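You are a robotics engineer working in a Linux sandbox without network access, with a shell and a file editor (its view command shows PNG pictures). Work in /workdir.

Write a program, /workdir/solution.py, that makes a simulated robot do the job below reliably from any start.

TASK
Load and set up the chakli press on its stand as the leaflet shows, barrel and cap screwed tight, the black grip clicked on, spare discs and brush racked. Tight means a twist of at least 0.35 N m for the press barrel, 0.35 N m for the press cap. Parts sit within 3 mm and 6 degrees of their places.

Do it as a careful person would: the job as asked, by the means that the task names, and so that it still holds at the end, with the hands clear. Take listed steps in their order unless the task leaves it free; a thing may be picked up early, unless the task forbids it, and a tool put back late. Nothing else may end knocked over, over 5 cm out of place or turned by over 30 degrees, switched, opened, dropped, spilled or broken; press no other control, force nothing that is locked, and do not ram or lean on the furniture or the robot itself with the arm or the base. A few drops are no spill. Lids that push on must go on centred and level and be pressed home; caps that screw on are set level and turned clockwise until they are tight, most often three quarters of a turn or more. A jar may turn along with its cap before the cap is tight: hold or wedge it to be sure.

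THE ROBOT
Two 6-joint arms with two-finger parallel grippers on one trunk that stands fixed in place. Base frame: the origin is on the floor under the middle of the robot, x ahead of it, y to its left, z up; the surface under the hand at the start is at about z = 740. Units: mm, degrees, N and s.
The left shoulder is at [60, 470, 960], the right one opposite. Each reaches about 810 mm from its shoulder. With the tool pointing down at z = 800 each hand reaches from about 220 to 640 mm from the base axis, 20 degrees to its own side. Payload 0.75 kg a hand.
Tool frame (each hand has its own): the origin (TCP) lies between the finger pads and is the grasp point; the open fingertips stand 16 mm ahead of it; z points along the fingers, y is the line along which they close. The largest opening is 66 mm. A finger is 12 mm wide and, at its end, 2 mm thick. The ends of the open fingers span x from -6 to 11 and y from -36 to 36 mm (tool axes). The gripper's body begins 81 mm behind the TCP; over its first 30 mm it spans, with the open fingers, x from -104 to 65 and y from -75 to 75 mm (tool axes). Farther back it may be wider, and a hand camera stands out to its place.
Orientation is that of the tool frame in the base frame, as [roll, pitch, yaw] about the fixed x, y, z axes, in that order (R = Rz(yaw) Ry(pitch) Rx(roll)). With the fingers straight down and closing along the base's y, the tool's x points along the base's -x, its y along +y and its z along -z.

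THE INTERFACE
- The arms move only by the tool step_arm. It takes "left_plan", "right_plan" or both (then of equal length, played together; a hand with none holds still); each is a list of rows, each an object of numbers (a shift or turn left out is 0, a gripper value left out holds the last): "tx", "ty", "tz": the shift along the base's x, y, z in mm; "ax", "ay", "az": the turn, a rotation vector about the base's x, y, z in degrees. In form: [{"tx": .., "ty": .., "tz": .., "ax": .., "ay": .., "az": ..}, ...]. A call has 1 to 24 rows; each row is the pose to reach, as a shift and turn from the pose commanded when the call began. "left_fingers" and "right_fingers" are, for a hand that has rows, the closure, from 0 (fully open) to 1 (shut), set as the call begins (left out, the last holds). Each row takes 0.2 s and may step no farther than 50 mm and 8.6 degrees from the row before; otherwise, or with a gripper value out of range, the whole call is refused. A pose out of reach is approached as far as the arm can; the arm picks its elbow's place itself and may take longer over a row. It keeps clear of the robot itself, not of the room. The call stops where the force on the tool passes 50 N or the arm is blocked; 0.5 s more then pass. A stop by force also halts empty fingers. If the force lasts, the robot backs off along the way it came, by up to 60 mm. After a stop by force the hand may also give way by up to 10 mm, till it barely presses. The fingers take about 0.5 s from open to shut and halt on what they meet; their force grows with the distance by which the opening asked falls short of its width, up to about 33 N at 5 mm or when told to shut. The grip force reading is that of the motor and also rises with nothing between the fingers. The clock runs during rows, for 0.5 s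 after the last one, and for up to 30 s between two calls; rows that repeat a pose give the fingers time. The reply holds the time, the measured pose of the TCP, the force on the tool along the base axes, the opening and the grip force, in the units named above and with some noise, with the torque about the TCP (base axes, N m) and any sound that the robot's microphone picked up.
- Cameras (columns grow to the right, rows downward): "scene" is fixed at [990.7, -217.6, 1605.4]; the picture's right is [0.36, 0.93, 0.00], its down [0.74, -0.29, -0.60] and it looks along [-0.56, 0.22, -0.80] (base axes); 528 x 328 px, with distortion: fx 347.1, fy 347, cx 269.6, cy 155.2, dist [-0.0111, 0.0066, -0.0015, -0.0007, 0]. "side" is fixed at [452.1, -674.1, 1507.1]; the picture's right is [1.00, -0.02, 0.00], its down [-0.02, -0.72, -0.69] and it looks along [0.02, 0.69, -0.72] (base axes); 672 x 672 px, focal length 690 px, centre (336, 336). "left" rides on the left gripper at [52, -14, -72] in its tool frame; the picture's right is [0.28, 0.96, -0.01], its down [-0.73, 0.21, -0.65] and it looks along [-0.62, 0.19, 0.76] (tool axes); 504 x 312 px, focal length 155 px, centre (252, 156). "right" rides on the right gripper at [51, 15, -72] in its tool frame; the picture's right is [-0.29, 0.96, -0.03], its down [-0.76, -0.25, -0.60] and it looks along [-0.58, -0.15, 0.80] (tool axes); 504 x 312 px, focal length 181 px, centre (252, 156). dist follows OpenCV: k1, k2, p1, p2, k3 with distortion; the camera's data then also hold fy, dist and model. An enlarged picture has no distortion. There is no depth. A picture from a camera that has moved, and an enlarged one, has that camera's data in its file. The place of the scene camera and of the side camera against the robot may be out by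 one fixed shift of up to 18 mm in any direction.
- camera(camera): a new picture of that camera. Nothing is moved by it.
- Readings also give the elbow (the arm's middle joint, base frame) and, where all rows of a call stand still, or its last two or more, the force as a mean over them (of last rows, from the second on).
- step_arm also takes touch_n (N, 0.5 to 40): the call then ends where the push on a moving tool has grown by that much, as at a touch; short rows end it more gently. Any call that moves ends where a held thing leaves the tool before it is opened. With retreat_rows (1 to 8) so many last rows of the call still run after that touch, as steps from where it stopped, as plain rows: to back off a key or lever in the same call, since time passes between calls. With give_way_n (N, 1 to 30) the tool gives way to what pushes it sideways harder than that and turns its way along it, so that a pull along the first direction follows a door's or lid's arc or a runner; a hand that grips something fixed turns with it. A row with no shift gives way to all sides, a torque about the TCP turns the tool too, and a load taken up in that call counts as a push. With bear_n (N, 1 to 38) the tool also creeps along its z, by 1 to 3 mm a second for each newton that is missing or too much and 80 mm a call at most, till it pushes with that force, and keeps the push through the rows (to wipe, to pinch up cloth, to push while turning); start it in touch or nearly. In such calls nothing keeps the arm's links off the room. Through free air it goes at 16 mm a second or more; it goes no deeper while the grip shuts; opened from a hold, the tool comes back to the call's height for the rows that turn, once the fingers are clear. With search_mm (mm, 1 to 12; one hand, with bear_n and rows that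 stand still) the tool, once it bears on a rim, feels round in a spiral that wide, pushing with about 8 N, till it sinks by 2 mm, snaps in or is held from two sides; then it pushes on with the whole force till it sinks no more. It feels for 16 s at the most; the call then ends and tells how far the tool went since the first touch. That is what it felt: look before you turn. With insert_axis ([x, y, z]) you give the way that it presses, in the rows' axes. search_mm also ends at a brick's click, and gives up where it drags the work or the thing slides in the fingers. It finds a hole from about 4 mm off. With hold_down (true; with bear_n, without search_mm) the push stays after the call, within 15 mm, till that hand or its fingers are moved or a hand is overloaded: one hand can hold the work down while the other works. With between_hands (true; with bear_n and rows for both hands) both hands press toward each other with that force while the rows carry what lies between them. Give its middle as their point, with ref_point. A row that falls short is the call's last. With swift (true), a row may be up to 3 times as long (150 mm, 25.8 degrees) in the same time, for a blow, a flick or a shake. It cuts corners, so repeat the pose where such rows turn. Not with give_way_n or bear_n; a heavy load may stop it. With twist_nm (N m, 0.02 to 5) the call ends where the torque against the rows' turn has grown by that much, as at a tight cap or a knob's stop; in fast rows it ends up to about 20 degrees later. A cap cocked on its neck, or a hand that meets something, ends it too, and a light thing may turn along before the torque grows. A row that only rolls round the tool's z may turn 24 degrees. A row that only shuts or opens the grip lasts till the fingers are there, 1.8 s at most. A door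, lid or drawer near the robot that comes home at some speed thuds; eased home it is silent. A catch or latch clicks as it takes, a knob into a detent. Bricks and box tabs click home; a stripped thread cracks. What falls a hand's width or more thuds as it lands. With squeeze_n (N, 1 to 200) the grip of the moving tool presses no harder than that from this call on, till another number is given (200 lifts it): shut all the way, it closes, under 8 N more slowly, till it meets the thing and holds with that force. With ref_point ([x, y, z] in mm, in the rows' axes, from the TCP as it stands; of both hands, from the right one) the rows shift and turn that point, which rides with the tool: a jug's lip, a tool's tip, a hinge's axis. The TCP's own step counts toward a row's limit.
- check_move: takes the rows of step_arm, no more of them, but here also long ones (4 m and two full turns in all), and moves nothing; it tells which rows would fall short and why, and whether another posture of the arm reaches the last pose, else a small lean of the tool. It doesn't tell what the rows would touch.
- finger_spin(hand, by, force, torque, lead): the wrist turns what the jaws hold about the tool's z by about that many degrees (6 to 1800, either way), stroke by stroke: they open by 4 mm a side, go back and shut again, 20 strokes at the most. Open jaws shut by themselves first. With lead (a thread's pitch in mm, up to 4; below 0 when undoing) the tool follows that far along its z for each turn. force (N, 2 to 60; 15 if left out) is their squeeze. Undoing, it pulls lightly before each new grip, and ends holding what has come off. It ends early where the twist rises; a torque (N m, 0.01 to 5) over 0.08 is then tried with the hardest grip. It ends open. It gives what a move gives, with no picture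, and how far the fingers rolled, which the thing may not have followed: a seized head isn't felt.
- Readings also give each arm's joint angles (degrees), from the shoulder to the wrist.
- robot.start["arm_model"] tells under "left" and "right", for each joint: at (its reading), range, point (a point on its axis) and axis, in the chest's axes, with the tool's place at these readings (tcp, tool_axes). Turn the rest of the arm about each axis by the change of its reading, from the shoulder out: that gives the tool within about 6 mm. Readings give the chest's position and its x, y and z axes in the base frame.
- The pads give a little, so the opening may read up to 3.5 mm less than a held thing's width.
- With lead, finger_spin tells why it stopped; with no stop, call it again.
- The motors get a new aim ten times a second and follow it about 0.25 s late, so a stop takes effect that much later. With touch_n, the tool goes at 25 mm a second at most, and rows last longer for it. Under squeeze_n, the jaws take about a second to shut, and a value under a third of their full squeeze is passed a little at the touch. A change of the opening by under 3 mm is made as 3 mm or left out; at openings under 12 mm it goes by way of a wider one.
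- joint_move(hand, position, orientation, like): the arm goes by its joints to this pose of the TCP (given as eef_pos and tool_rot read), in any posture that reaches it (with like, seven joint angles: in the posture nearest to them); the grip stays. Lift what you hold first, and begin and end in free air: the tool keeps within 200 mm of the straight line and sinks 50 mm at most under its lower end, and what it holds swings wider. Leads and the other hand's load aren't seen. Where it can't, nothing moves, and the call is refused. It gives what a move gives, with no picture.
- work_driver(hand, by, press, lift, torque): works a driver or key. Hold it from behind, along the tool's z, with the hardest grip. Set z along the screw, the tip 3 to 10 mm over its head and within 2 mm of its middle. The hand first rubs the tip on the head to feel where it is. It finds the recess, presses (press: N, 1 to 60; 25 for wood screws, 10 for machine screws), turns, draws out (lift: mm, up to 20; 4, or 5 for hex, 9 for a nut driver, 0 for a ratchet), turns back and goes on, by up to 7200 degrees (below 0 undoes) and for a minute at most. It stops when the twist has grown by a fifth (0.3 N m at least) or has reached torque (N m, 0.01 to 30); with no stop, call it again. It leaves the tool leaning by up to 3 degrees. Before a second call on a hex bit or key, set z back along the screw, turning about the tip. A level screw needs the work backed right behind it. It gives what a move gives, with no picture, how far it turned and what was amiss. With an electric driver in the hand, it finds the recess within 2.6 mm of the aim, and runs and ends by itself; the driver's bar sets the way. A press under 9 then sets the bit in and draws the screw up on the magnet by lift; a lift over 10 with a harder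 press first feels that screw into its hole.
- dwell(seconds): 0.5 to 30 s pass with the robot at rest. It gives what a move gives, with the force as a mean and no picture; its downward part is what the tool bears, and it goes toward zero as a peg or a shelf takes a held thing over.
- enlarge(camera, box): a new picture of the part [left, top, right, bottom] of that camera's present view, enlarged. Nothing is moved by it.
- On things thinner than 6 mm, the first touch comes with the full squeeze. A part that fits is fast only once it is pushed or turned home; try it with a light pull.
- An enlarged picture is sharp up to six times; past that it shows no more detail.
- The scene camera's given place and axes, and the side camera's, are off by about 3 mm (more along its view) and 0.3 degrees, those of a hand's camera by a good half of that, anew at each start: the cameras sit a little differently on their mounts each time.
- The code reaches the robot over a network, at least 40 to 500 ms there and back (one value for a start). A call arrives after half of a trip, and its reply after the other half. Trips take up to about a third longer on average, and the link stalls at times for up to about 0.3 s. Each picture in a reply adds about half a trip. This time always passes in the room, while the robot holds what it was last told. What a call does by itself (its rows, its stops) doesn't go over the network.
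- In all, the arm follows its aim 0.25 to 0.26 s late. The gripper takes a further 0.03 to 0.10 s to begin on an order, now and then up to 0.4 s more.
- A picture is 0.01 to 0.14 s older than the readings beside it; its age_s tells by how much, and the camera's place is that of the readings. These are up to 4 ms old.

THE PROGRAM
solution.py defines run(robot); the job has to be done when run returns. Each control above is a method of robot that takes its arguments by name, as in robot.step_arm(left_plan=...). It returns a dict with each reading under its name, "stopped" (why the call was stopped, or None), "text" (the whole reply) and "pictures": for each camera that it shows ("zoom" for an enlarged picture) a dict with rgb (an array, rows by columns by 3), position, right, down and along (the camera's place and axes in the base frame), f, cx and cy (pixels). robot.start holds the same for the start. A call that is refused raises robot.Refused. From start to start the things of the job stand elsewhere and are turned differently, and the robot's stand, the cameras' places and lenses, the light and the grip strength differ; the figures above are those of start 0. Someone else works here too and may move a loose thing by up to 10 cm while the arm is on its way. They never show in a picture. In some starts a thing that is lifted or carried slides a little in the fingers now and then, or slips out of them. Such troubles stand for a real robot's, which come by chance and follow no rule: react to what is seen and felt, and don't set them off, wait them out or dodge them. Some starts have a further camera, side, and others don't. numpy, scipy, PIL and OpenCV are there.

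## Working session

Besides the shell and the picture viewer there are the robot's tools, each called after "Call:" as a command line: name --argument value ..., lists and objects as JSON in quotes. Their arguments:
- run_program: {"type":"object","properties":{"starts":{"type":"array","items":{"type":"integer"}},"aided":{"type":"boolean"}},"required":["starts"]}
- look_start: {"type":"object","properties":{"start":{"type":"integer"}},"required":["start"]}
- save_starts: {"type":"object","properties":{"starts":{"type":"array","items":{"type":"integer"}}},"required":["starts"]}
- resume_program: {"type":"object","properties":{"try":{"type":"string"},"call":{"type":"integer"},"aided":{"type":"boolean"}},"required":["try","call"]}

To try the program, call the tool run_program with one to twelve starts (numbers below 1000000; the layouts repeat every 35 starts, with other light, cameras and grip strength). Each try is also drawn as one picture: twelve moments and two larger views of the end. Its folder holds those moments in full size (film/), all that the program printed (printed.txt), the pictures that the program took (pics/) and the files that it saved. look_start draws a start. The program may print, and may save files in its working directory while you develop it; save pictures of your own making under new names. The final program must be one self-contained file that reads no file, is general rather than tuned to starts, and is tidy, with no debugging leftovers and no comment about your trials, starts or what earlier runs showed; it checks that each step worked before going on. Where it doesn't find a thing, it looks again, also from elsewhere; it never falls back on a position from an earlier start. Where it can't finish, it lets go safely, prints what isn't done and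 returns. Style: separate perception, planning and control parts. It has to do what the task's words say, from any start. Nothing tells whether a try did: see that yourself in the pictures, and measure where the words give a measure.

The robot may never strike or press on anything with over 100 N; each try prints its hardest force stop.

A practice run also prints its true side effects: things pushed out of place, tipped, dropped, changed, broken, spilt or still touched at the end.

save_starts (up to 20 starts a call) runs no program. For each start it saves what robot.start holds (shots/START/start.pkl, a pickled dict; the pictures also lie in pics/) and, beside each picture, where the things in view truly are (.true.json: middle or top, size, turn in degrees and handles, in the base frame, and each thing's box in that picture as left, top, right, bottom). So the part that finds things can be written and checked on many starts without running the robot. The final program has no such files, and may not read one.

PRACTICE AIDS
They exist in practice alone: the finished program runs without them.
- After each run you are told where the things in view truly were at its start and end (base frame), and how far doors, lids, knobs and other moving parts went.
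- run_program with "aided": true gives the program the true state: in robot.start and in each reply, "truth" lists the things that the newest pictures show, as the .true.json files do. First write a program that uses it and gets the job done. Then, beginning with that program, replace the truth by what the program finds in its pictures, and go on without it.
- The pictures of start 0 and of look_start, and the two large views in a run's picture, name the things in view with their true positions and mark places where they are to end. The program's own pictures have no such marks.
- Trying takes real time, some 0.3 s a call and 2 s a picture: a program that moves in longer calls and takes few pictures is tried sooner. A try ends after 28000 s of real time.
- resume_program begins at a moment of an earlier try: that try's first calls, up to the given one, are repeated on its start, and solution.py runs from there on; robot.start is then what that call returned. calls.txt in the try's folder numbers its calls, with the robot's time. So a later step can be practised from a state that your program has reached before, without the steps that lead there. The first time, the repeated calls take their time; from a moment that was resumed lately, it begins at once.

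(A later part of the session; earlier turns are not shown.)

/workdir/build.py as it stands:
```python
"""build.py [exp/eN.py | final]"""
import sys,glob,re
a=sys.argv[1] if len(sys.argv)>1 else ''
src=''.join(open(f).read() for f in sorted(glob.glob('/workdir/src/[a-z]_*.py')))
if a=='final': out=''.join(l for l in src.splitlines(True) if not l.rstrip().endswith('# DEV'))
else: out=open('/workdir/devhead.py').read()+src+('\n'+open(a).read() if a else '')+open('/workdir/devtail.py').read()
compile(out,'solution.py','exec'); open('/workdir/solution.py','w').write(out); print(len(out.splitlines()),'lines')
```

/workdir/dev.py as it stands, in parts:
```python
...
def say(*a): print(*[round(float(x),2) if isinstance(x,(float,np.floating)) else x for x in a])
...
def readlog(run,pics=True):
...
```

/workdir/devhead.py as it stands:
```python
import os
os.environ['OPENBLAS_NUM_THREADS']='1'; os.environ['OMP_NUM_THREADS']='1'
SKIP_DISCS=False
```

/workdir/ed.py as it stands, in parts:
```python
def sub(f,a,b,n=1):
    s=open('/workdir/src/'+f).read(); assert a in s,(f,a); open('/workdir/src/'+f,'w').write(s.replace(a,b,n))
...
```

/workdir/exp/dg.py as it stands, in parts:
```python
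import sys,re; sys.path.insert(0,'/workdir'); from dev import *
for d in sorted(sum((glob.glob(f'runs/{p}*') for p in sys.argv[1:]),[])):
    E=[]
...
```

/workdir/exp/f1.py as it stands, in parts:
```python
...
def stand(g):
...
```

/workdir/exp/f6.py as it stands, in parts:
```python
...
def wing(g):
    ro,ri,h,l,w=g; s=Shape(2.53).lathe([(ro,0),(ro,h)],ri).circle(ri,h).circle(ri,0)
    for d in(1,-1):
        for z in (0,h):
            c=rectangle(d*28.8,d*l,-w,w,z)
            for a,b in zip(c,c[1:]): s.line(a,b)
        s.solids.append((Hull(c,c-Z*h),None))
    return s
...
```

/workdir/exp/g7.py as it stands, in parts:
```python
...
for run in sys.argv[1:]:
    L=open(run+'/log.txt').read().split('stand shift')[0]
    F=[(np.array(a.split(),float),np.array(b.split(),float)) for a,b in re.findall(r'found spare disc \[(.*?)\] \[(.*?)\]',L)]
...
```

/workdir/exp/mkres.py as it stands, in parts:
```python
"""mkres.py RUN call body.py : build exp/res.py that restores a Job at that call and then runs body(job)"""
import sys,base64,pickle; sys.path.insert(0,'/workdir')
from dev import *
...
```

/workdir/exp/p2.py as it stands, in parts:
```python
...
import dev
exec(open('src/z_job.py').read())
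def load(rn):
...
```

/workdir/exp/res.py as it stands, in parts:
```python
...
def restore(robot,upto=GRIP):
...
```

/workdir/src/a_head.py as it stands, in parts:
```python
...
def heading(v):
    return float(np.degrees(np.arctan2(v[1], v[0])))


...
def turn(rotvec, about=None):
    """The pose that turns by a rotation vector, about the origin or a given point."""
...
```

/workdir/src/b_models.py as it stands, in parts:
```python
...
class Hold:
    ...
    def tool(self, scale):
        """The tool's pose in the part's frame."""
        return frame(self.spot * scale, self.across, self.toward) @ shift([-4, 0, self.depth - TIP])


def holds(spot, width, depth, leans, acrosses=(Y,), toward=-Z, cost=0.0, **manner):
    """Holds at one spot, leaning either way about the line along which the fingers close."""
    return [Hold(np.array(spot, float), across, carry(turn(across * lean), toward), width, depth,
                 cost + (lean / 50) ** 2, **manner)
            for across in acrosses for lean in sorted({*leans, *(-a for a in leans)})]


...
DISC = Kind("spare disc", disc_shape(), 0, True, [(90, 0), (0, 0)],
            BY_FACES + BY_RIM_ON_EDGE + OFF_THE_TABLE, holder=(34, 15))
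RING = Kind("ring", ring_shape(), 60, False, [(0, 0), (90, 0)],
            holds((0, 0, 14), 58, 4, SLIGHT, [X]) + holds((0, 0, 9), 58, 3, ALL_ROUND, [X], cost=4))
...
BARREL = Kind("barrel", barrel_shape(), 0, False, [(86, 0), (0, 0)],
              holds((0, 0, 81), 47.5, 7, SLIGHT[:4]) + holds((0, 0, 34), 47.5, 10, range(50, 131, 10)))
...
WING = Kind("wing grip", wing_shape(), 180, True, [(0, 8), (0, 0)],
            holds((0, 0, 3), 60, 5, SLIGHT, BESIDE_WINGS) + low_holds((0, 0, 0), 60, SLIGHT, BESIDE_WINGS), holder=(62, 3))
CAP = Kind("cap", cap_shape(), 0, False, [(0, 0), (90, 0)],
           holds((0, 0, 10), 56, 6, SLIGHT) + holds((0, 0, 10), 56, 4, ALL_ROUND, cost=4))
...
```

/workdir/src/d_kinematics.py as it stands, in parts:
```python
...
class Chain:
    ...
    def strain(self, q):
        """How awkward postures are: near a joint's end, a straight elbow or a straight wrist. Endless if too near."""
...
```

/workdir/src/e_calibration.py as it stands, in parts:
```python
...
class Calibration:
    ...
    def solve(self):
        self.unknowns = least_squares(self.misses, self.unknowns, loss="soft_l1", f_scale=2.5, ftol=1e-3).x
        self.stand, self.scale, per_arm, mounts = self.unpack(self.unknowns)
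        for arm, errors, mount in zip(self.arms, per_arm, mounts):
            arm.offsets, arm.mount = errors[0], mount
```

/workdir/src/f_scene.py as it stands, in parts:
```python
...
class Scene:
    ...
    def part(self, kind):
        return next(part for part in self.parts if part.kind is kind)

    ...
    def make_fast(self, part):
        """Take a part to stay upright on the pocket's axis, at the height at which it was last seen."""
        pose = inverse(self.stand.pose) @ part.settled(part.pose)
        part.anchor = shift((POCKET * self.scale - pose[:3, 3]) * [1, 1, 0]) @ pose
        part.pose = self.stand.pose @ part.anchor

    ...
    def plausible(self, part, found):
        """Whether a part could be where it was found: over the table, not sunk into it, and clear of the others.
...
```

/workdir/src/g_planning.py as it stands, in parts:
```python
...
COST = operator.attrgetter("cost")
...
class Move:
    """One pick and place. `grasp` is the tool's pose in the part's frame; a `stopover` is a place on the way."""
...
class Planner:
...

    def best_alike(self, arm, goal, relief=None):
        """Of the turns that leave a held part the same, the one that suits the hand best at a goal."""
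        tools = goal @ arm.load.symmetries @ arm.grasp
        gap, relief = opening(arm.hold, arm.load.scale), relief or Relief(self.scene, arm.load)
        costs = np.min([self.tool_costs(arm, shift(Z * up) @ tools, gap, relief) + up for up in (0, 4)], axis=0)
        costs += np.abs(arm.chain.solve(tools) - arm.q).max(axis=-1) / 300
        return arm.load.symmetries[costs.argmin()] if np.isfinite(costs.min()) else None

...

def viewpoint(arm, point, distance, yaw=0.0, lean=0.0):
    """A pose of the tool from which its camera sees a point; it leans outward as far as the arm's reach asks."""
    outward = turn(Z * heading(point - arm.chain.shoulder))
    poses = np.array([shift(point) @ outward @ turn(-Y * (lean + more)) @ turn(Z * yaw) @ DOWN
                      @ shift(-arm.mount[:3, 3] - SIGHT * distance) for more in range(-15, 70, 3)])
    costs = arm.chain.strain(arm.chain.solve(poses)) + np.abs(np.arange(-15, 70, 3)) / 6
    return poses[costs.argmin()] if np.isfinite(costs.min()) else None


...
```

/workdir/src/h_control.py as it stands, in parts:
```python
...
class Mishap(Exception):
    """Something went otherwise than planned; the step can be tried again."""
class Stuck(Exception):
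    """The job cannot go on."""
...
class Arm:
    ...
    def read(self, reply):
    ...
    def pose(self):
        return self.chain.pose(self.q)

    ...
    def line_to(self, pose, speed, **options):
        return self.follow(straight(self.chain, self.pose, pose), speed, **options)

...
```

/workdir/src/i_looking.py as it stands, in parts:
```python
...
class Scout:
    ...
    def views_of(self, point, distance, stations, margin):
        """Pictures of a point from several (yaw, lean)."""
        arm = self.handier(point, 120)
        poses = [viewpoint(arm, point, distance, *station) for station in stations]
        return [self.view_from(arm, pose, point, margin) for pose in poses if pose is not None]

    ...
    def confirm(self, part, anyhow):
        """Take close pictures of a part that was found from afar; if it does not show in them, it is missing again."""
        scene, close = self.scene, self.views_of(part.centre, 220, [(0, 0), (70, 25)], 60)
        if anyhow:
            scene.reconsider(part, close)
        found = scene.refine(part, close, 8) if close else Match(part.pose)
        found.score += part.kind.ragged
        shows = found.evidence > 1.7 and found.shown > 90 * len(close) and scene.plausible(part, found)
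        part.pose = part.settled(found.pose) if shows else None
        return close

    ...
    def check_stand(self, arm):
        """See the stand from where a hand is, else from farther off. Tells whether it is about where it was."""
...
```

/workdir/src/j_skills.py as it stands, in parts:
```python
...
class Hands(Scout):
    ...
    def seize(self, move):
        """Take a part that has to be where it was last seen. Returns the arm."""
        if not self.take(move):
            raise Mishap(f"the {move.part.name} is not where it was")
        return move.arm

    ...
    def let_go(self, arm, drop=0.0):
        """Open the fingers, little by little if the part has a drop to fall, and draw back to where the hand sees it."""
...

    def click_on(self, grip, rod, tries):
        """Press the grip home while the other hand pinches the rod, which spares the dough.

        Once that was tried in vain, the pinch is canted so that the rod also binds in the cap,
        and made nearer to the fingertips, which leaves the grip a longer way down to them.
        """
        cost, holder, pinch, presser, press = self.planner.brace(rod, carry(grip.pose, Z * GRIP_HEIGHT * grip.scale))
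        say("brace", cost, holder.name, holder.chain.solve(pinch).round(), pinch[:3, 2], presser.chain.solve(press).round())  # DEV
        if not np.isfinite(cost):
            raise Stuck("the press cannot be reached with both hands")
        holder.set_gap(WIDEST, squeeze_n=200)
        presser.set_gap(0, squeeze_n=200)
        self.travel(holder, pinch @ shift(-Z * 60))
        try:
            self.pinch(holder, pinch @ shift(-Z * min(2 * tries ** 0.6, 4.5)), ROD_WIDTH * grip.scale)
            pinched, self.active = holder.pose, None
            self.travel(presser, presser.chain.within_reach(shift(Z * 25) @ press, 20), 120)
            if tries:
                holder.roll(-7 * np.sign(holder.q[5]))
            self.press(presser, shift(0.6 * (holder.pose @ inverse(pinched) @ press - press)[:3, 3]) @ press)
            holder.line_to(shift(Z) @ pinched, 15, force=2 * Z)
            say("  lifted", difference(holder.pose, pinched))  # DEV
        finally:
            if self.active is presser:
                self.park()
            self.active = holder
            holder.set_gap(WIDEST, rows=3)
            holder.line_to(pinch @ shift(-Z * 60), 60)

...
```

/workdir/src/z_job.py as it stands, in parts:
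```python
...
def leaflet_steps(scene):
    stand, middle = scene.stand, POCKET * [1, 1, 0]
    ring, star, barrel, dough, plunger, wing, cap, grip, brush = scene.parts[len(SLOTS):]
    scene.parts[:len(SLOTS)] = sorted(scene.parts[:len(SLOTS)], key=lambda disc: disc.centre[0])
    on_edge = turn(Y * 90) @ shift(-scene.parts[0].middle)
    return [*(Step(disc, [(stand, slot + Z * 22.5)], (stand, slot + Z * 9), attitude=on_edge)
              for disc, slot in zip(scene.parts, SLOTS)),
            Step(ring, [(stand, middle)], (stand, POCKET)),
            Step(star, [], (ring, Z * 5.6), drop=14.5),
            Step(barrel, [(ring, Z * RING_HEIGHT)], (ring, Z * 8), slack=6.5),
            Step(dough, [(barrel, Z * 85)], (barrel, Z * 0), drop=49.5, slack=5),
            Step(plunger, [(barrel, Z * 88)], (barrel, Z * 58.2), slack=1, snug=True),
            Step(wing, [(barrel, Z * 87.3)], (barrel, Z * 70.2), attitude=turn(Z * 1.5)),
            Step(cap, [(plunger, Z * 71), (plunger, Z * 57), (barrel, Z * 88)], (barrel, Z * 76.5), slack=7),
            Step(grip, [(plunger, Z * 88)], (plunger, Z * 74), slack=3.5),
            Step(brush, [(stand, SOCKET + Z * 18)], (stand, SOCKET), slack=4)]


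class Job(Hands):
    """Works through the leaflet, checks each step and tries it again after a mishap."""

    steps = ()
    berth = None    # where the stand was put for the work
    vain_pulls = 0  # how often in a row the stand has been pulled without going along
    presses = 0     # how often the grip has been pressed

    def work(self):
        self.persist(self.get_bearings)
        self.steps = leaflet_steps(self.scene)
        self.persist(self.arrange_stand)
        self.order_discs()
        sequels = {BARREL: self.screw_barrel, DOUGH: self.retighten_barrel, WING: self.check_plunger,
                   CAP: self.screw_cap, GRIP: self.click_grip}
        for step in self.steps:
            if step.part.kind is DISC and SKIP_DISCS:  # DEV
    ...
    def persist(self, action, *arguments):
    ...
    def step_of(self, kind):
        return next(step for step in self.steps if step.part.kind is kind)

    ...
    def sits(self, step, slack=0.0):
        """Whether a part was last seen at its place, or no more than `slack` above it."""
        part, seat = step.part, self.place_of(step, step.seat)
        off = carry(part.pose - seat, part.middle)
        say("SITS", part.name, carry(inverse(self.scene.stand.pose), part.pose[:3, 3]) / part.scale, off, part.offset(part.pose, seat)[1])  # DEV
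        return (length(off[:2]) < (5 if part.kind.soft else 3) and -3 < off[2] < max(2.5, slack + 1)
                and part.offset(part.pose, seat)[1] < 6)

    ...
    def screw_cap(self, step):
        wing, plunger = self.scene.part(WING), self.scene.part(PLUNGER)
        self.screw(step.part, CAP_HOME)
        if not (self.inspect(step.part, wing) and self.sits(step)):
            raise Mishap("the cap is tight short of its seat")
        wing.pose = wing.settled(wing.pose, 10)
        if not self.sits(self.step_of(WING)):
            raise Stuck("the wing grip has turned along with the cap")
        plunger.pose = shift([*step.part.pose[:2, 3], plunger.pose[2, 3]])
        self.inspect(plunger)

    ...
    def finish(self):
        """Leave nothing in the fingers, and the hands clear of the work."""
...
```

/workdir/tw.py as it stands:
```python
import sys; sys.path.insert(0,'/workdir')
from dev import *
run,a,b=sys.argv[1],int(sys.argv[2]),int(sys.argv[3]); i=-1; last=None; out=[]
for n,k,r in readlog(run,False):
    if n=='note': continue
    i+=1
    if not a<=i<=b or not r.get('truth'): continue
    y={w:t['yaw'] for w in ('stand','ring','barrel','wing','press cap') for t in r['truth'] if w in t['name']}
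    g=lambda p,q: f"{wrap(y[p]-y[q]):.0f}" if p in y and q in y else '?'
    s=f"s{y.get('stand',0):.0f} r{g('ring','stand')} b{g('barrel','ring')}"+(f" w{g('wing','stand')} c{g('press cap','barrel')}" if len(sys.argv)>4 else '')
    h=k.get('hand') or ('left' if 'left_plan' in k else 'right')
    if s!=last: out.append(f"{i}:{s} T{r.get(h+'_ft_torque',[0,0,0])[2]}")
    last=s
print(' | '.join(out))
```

```bash
cd /workdir && sed -n '95,207p' src/b_models.py; cat exp/mkres.py; cat > exp/wd.py <<'EOF'
import sys,re; sys.path.insert(0,'/workdir'); from dev import *
for d in sorted(sum((glob.glob(f'runs/{p}*') for p in sys.argv[1:]),[])):
    if not os.path.exists(d+'/log.txt'): continue
    L=open(d+'/log.txt').read()
    s=[int(c) for c in re.findall(r'\[(\d+) \S+ \S+\s+stroke cap',L)]
    if not s: continue
    T=[float(x) for x in re.findall(r'twist \S+ (\S+)',L[L.index('stroke cap'):])]
    i=-1;W=[]
    for n,k,r in readlog(d,False):
        if n=='note': continue
        i+=1
        if i in (s[0],s[-1]):
            y={w:t['yaw'] for w in ('stand','wing') for t in r['truth'] if w in t['name']}
            W.append((y['wing']-y['stand']+90)%180-90 if len(y)==2 else 99)
    print(f"{d[14:]}:{W[0]:.0f}>{W[-1]:.0f}/{max(T):.2f}",end='  ',flush=True)
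EOF
python exp/wd.py 043 047 049 052
```

```text
            return (np.array(points, float) + [0, gap / 2, 0]) * [1, side, 1]
        front, outer, back, heel, knee, inside = at((9.05, -0.27, TIP), (9.05, 0.95, TIP), (-0.55, -0.27, TIP),
                                                    (-23.7, 5.9, -50), (19.4, 23, -35), (2, 10, -30))
        for a, b in ((outer, (outer + 2 * knee) / 3), (front, back), (back, heel)):
            shape.line(a, b, unit(inside - a))
        bulge = [(17.4 + 11.3 * c, y, -49.3 + 11.3 * s) for c, s, _ in polygon(1, 0, 12) for y in (5, 25)]
        carriage = [(x, y, z) for x in (-24, 23) for y in (5, 28) for z in (-53, -95)]
        wedge = [front, outer, back, heel, knee, *at((19.4, 4, -35), (-23.7, 24, -50))]
        shape.solids += [(Hull(wedge), None), (Hull(at(*bulge, (-10, 5, -58))), None), (Hull(at(*carriage)), None)]
    return shape


@dataclass
class Hold:
    """A way to take a part: a spot between the pads, the line along which they close, and the way that they point."""
    spot: np.ndarray
    across: np.ndarray
    toward: np.ndarray
    width: float
    depth: float    # how far the fingertips reach past the spot
    cost: float
    inside: bool = False        # whether the fingers spread inside a hollow
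    grounded: bool = False      # whether the fingertips have to touch what lies under the spot

    @property
    def flat(self):
        """Whether it takes a thin part by its faces, which then lie true on the pads but may slide along them."""
        return self.width < 6

    def tool(self, scale):
        """The tool's pose in the part's frame."""
        return frame(self.spot * scale, self.across, self.toward) @ shift([-4, 0, self.depth - TIP])


def holds(spot, width, depth, leans, acrosses=(Y,), toward=-Z, cost=0.0, **manner):
    """Holds at one spot, leaning either way about the line along which the fingers close."""
    return [Hold(np.array(spot, float), across, carry(turn(across * lean), toward), width, depth,
                 cost + (lean / 50) ** 2, **manner)
            for across in acrosses for lean in sorted({*leans, *(-a for a in leans)})]


def low_holds(spot, width, leans, acrosses=(Y,)):
    """Holds for a thin part that lies flat, with the lowest corners of the fingertips at a spot of its underside."""
    return [replace(hold, spot=hold.spot + Z * 0.2 + 4.8 * unit(Z - hold.toward[2] * hold.toward))
            for hold in holds(spot, width, 0, leans, acrosses, cost=4, grounded=True)]


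def level(*headings):
    return [turn(Z * a)[:3, 0] for a in headings]


def in_pocket(leans, cost=0.0):
    """Holds for the stand, with the fingers spread in its pocket."""
    return holds([*POCKET[:2], 0], 53.8, 6.5, leans, level(*range(30, 360, 60)), cost=cost, inside=True, grounded=True)


@dataclass(eq=False)
class Kind:
    name: str
    shape: Shape
    period: int         # the least turn about its axis that leaves it the same; 0 if it is round
    reversible: bool
    rests: list         # how it may lie: (tilt of its axis, height of what it lies on)
    holds: list
    soft: bool = False
    holder: tuple = (0, 0)      # radius and height of the room taken by what it is first found on
    ragged: float = 0.0         # the share of its outline that is too rough to match in a close picture


SLIGHT, WIDE, STEEP = (0, 8, 16, 24, 32, 40), range(0, 91, 10), range(50, 91, 10)
ALL_ROUND = range(52, 173, 12)      # the leans for a part that has fallen over
BY_FACES = holds((13, 0, 1.2), 2.4, 8, [0], [Z], -X)
BY_RIM = holds((0, 0, 1.2), 45, 2.5, SLIGHT)
BY_RIM_ON_EDGE = holds((0, 0, 1.2), 45, 1.5, STEEP, cost=8)
OFF_THE_TABLE = low_holds((0, 0, 0), 45, (0, 36, 42, 48))
BY_PIN = holds((0, 0, 80), 6.9, 4.5, (0, 10, 20))     # the fingertips can bear on the shoulder of the plunger's rod
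BESIDE_WINGS = level(50, 70, 90, 110, 130)

STAND = Kind("stand", stand_shape(), 360, False, [], in_pocket(SLIGHT[:4]) + in_pocket(SLIGHT[4:], cost=8))
DISC = Kind("spare disc", disc_shape(), 0, True, [(90, 0), (0, 0)],
            BY_FACES + BY_RIM_ON_EDGE + OFF_THE_TABLE, holder=(34, 15))
RING = Kind("ring", ring_shape(), 60, False, [(0, 0), (90, 0)],
            holds((0, 0, 14), 58, 4, SLIGHT, [X]) + holds((0, 0, 9), 58, 3, ALL_ROUND, [X], cost=4))
STAR = Kind("star disc", star_shape(), 0, True, [(0, 9), (0, 0)],
            BY_RIM + BY_RIM_ON_EDGE + OFF_THE_TABLE, holder=(14, 6))
BARREL = Kind("barrel", barrel_shape(), 0, False, [(86, 0), (0, 0)],
              holds((0, 0, 81), 47.5, 7, SLIGHT[:4]) + holds((0, 0, 34), 47.5, 10, range(50, 131, 10)))
DOUGH = Kind("dough", dough_shape(), 0, True, [(0, 0), (90, 0)], holds((0, 0, 48), 36, 6, WIDE), soft=True)
PLUNGER = Kind("plunger", plunger_shape(), 0, False, [(0, 0), (102, 0)],
               holds((0, 0, 62), ROD_WIDTH, 9, SLIGHT) + holds((0, 0, 42), ROD_WIDTH, 5, STEEP))
WING = Kind("wing grip", wing_shape(), 180, True, [(0, 8), (0, 0)],
            holds((0, 0, 3), 60, 5, SLIGHT, BESIDE_WINGS) + low_holds((0, 0, 0), 60, SLIGHT, BESIDE_WINGS), holder=(62, 3))
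CAP = Kind("cap", cap_shape(), 0, False, [(0, 0), (90, 0)],
           holds((0, 0, 10), 56, 6, SLIGHT) + holds((0, 0, 10), 56, 4, ALL_ROUND, cost=4))
GRIP = Kind("black grip", grip_shape(), 0, False, [(0, 0), (81, 0)],
            holds((0, 0, 16), 42, 8, SLIGHT) + holds((0, 0, 16), 42, 6, ALL_ROUND, cost=4))
BRUSH = Kind("brush", brush_shape(), 0, False, [(0, 0), (88, 0)],
             holds((0, 0, 72), 14, 8, SLIGHT) + holds((0, 0, 42), 9.8, 3, STEEP), holder=(32, 21), ragged=0.1)


@dataclass
class Tightening:
    """How a thread is done up: the holds, the twist (N m), the push (N) that keeps the stand from turning along."""
    holds: list
    twist: float
    push: float
    beats: int      # how long the twist is kept up, since a thread that meets its seat goes on yielding


BY_NECK, BY_SKIRT = holds((-2, 0, 73.5), 47.5, 0, (0, 10, 20)), holds((-2, 0, 4.5), 56, 0, (0, 10, 20))
BARREL_HOME, BARREL_AGAIN = Tightening(BY_NECK, 0.9, 14, 28), Tightening(BY_NECK, 0.85, 14, 8)
CAP_HOME = Tightening(BY_SKIRT, 0.65, 7, 5)     # less than the barrel's twist, which would turn with the wing grip
LEAD = 2.0
"""mkres.py RUN call body.py : build exp/res.py that restores a Job at that call and then runs body(job)"""
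import sys,base64,pickle; sys.path.insert(0,'/workdir')
from dev import *
run,call=sys.argv[1],int(sys.argv[2]); i=-1; st={}
for n,k,r in readlog(run,False):
    if n=='note':
        if k in('cal','scene'): st[k]=r
        continue
    i+=1
    if i>call: break
    if i==0: st['start']={**{a:b for a,b in r.items() if a not in('truth','text')},'pictures':{c:{**r['pictures'][c],'rgb':None} for c in('left','right')}}
    if n=='step_arm': st['active']='left' if 'left_plan' in k else 'right'
    for t in r.get('truth') or []:
        if 'stand' in t['name'] and 'centre' in t: st['stand']=t
print(st['stand'],st['active'],st['cal'][0][:3,3],heading(st['cal'][0][:,0]))
open('exp/res.py','w').write(f'''
import base64,pickle
ST=pickle.loads(base64.b64decode({base64.b64encode(pickle.dumps(st))!r}))
def restore(robot,upto=GRIP):
    for p in ST['start']['pictures'].values(): p['rgb']=np.zeros((312,504,3),np.uint8)
    robot.start=ST['start']; now=robot.dwell(seconds=0.5)
    job=Job(robot); stand,scale,cal=ST['cal']
    for a in job.arms:
        a.offsets,a.mount=cal[a.name]; a.read(now); a.forget_command()
        if a.name==ST['active']: job.active=a
    sc=job.scene=Scene(stand,scale); sc.boards,sc.edge,poses=ST['scene']
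    for p,q in zip(sc.parts,poses): p.pose=q
    sc.note_holders(); job.planner=Planner(sc,job.arms)
    job.steps=leaflet_steps(sc)
    for s in job.steps:
        s.part.pose=job.place_of(s,s.seat); s.part.mounted=s.done=True
        if s.part.kind is upto: break
    t=ST['stand']; h=heading(stand[:,0]); h+=(t['yaw']-h+45)%90-45
    sc.move_stand(shift([*t['centre'][:2],stand[2,3]])@turn(Z*h))
    job.active.jump(job.active.q)
    return job
'''+open(sys.argv[3]).read())
105:2>0/0.70  118:3>2/0.57  141:3>0/0.60  144:1>-1/0.63  146:2>0/0.65  147:0>-3/0.56  149:2>0/0.65  151:0>-2/0.57  165:0>-2/0.64  172:1>-1/0.67  173:2>0/0.67  154:1>-1/0.67  158:1>0/0.68  159:1>0/0.60  160:1>-1/0.59  161:1>1/0.68  164:1>-1/0.65  166:2>0/0.68  167:1>-1/0.62  169:1>1/0.57  170:1>-2/0.69  171:2>1/0.67  174:2>1/0.60  175:3>1/0.59  176:3>1/0.66  177:1>0/0.62  179:0>-2/0.68  180:1>-1/0.61  181:2>0/0.57  182:1>-1/0.68  183:2>0/0.64  184:1>0/0.59  185:1>-2/0.65  186:1>-1/0.56  187:2>0/0.64  189:2>-1/0.67  190:3>1/0.67  192:1>0/0.66  193:1>-6/0.70  194:3>1/0.62  195:3>2/0.68  196:2>0/0.66  197:2>1/0.67  199:2>0/0.65  200:1>-2/0.66  
```

```bash
cd /workdir && cat > e.py <<'EOF'
from ed import *
sub('g_planning.py','''def viewpoint(arm, point, distance, yaw=0.0, lean=0.0):''','''def viewpoint(arm, point, distance, yaw=0.0, lean=0.0, bank=0.0):''')
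sub('g_planning.py','''    outward = turn(Z * heading(point - arm.chain.shoulder))
    poses =''','''    outward = turn(Z * heading(point - arm.chain.shoulder)) @ turn(X * bank)
    poses =''')
sub('i_looking.py','''        """Take close pictures of a part that was found from afar; if it does not show in them, it is missing again."""
        scene, close = self.scene, self.views_of(part.centre, 220, [(0, 0), (70, 25)], 60)
''','''        """Take close pictures of a part that was found from afar; if it does not show in them, it is missing again.

        Any thin line looks like a disc seen edge on, so a disc has to show its face, and more clearly than other parts.
        """
        scene, disc = self.scene, part.kind is DISC
        close = self.views_of(part.centre, 220, [(0, 0, 28 * disc * part.pose[1, 2]), (70, 25)], 60)
''')
sub('i_looking.py','''        shows = found.evidence > 1.7 and found.shown > 90 * len(close) and scene.plausible(part, found)
''','''        least = 3 if disc and not anyhow else 1.7
        shows = found.evidence > least and found.shown > 90 * len(close) and scene.plausible(part, found)
''')
sub('g_planning.py','''    def best_alike(self, arm, goal, relief=None):''','''    def easiest(self, part, holds):
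        """The move that takes a part on the press by one of some holds, with the least strain for the arm."""
        return min((Move(hold.cost + arm.chain.strain(arm.chain.solve(part.pose @ grasp)), part, arm, hold, grasp)
                    for arm in self.arms for hold in holds for grasp in part.symmetries @ hold.tool(part.scale)
                    if (part.pose @ grasp)[2, 2] < 0), key=COST)

    def best_alike(self, arm, goal, relief=None):''')
sub('b_models.py','''LEAD = 2.0''','''BY_WINGS_RING = holds((-2, 0, 3), 60, 4, (0, 10, 20))
LEAD = 2.0''')
sub('j_skills.py','''    def click_on(self, grip, rod, tries):''','''    def turn_back(self, wing, angle):
        """Wrench the wing grip anticlockwise, which eases the cap on it, and leave it turned by an angle."""
        arm = self.seize(self.planner.easiest(wing, BY_WINGS_RING))
        start = arm.pose
        for turned in (max(angle, 16), angle):
            arm.line_to(turn(Z * turned, wing.centre) @ start, 12, force=-7 * Z)
        self.let_go(arm)
        self.check_stand(arm)

    def click_on(self, grip, rod, tries):''')
sub('z_job.py','''        if not self.sits(self.step_of(WING)):
            raise Stuck("the wing grip has turned along with the cap")
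''','''        askew = (heading(wing.pose[:, 0]) - heading(self.scene.stand.pose[:, 0]) + 90) % 180 - 90
        say("askew", askew, self.wing_lead)  # DEV
        if abs(askew) > 5:
            self.turn_back(wing, self.wing_lead - 2 * askew)
            self.wing_lead -= askew
            raise Mishap("the wing grip has turned along with the cap")
''')
sub('z_job.py','attitude=turn(Z * 1.5))','attitude=turn(Z * WING_LEAD))')
sub('z_job.py','''@dataclass
class Step:''','''WING_LEAD = 2.0     # degrees by which the wing grip is set ahead, since the cap drags it along


@dataclass
class Step:''')
sub('z_job.py','''    presses = 0     # how often the grip has been pressed
''','''    presses = 0     # how often the grip has been pressed
    wing_lead = WING_LEAD
''')
EOF
python e.py; python build.py && python lint.py; cat > exp/body.py <<'EOF'
def run(robot):
    job=restore(robot,CAP)
    w=job.scene.part(WING); w.pose=turn(-Z*7,w.centre)@w.pose
    for k in (RING,BARREL): job.scene.make_fast(job.scene.part(k))
    job.persist(job.screw_cap,job.step_of(CAP))
    job.finish()
EOF
python exp/mkres.py runs/052_start193 731 exp/body.py && python build.py exp/res.py; sed -n '728,734p' runs/052_start193/calls.txt | cut -c1-120
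```

```text
2826 lines
{'name': 'press stand', 'centre': [429.0, 53.0, 771.0], 'size': [208.0, 156.0, 48.0], 'yaw': 161.0, 'tilt': 0, 'foot_top_z': [747.0, 794.0]} left [481.21  44.84 774.48] 159.58955896237953
2854 lines
728 1537.4 s enlarge
729 1542.7 s step_arm
730 1543.2 s enlarge
731 1543.8 s enlarge
732 1549.0 s step_arm
```

Call:
resume_program --try "052_start193" --call 731 --aided true

```text
start 193: the program ran to its end; ended at 1704 s after 88 calls; force stops 0; side effects: none; picture: runs/053_start193/film.png
truly, at the start (base frame, mm): press stand middle [479.0, 46.0, 771.0], turned 160.0 degrees; steel press disc middle [455.0, -244.0, 782.0], turned 90.0 degrees; steel press disc middle [486.0, -244.0, 782.0], turned 90.0 degrees; steel press disc middle [517.0, -245.0, 782.0], turned 90.0 degrees; steel press disc middle [548.0, -245.0, 782.0], turned 90.0 degrees; steel press disc middle [579.0, -245.0, 782.0], turned 90.0 degrees; steel press disc middle [610.0, -245.0, 782.0], turned 90.0 degrees; six sided press ring middle [582.0, 254.0, 768.0], turned -97.0 degrees; brass star disc middle [411.0, -152.0, 770.0], turned 123.0 degrees; dough roll middle [470.0, 299.0, 788.0], turned -138.0 degrees; press plunger middle [365.0, 411.0, 804.0], turned 107.0 degrees; steel wing grip middle [376.0, 308.0, 769.0], turned 109.0 degrees; blue disc brush middle [588.0, -175.0, 803.0], turned -15.0 degrees; press barrel middle [580.0, 421.0, 786.0], turned 176.0 degrees; press cap middle [479.0, 206.0, 773.0], turned -130.0 degrees; black palm grip middle [514.0, -144.0, 773.0], turned 108.0 degrees
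truly, at the end (base frame, mm): press stand middle [429.0, 53.0, 771.0], turned 161.0 degrees; steel press disc middle [484.0, -15.0, 782.0], turned 71.0 degrees; steel press disc middle [456.0, -5.0, 782.0], turned 71.0 degrees; steel press disc middle [428.0, 4.0, 783.0], turned 71.0 degrees; steel press disc middle [400.0, 14.0, 782.0], turned 71.0 degrees; steel press disc middle [373.0, 21.0, 783.0], turned 71.0 degrees; steel press disc middle [345.0, 30.0, 782.0], turned -109.0 degrees; six sided press ring middle [439.0, 82.0, 776.0], turned 160.0 degrees; brass star disc middle [439.0, 82.0, 774.0], turned 65.0 degrees; dough roll middle [438.0, 83.0, 805.0], turned -179.0 degrees; press plunger middle [439.0, 82.0, 881.0], turned 114.0 degrees; steel wing grip middle [439.0, 83.0, 851.0], turned 162.0 degrees; blue disc brush middle [588.0, -175.0, 803.0], turned -15.0 degrees; press barrel middle [439.0, 82.0, 821.0], turned -75.0 degrees; press cap middle [439.0, 82.0, 869.0], turned 118.0 degrees; black palm grip middle [514.0, -144.0, 773.0], turned 108.0 degrees
```

```bash
cd /workdir && python tw.py runs/053_start193 0 100 c; ./lg 053_start193 | grep -v -E "see (cap|stand)" | cut -c1-120
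```

```text
0:s161 r-2 b127 w-6 c-168 T0.01 | 12:s161 r-2 b127 w-7 c-169 T-0.12 | 13:s161 r-2 b126 w-7 c-168 T0.4 | 14:s161 r-2 b126 w-7 c-169 T0.53 | 15:s161 r-2 b126 w-8 c-169 T0.53 | 19:s161 r-2 b126 w-8 c-170 T0.58 | 20:s161 r-2 b126 w-8 c-169 T-0.08 | 45:s161 r2 b126 w10 c-162 T-0.09 | 59:s161 r2 b126 w10 c-161 T-0.02 | 61:s161 r-1 b126 w4 c-165 T-0.06 | 62:s161 r-2 b126 w3 c-165 T0.31 | 63:s161 r-2 b126 w2 c-166 T0.48 | 65:s161 r-2 b125 w1 c-166 T0.57 | 67:s161 r-2 b125 w1 c-167 T0.58 | 68:s161 r-2 b125 w0 c-167 T0.63 | 69:s161 r-1 b125 w1 c-167 T-0.04
7 settle [0.26 0.3 1.0 0.2 0.0 0.0]
10 closed cap gap 57.3 of 58.13 [0.9 0.0 -0.1 -0.0 -0.0 0.0]
12 STOPPED step_arm stopped in row 3 (left hand): the torque grew by the amount asked; the commanded pose is now the mea
13 twist 0.22 0.4 5.6 0.09
14 twist 0.42 0.5 5.7 0.09
15 twist 0.62 0.5 5.0 0.09
16 twist 0.82 0.5 6.0 0.09
17 twist 1.02 0.5 4.7 0.09
18 twist 1.22 0.5 7.3 0.09
19 twist 1.42 0.5 7.4 0.09
19 stroke cap left 280 2.3 -0.95
24 resync False [-1.13 1.0 -5.9 0.3 0.2 1.3]
33 see wing grip 0.7 727 [0.14 0.0 0.0] [0.6 -0.1 -3.1]
33 SITS cap [-0.5 -30.16 77.7] [0.4 0.0 0.2] 0.43
33 askew -8.18 2.0
35 see wing grip 0.74 322 [-0.5 0.2 1.1] [0.8 0.8 -0.1]
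37 see wing grip 0.71 277 [0.2 -0.1 -0.7] [-0.5 -1.0 -0.9]
37 see wing grip 0.7 592 [-0.02 0.1 -0.2] [0.3 -0.3 0.1]
38 settle [-0.47 0.9 -0. 0.0 0.1 -0.3]
40 settle [-0.94 0.4 -0.2 0.2 0.1 0.0]
42 settle [0.36 -0.2 1.1 -0. -0.1 -0.0]
44 closed wing grip gap 61.5 of 62.28 [-0.0 0.6 -1.3 -0.0 0.0 0.1]
52 MISHAP the wing grip has turned along with the cap
57 settle [0.24 -1.6 0.1 -0.1 -0.1 -0.2]
59 closed cap gap 57.1 of 58.13 [0.1 -0.4 -0.7 -0.1 -0. -0.0]
61 STOPPED step_arm stopped in row 4 (left hand): the torque grew by the amount asked; the commanded pose is now the mea
62 twist 0.9 0.31 4.3 0.1
63 twist 1.41 0.4 4.9 0.11
64 twist 2.02 0.5 5.3 0.11
65 twist 2.68 0.5 4.9 0.11
66 twist 3.12 0.6 4.6 0.11
67 twist 3.32 0.5 5.0 0.11
68 twist 3.72 0.6 4.5 0.11
68 stroke cap left 280 10.59 -0.42
73 resync False [-1.33 0.0 -0.5 0.2 0.1 0.7]
82 see wing grip 0.64 787 [0.6 0.5 -0.3] [-0.2 -0.2 -7.0]
82 SITS cap [-0.25 -30.6 77.2] [0.4 0.6 -0.2] 0.4
82 askew 1.52 10.18
87 see plunger 0.79 477 [-0.7 0.2 0.3] [-0.2 -0.0 -0.0]
88 END mem 127
```

```bash
cd /workdir && python build.py && python lint.py; wc -l solution.py
```

```text
2826 lines
2826 solution.py
```

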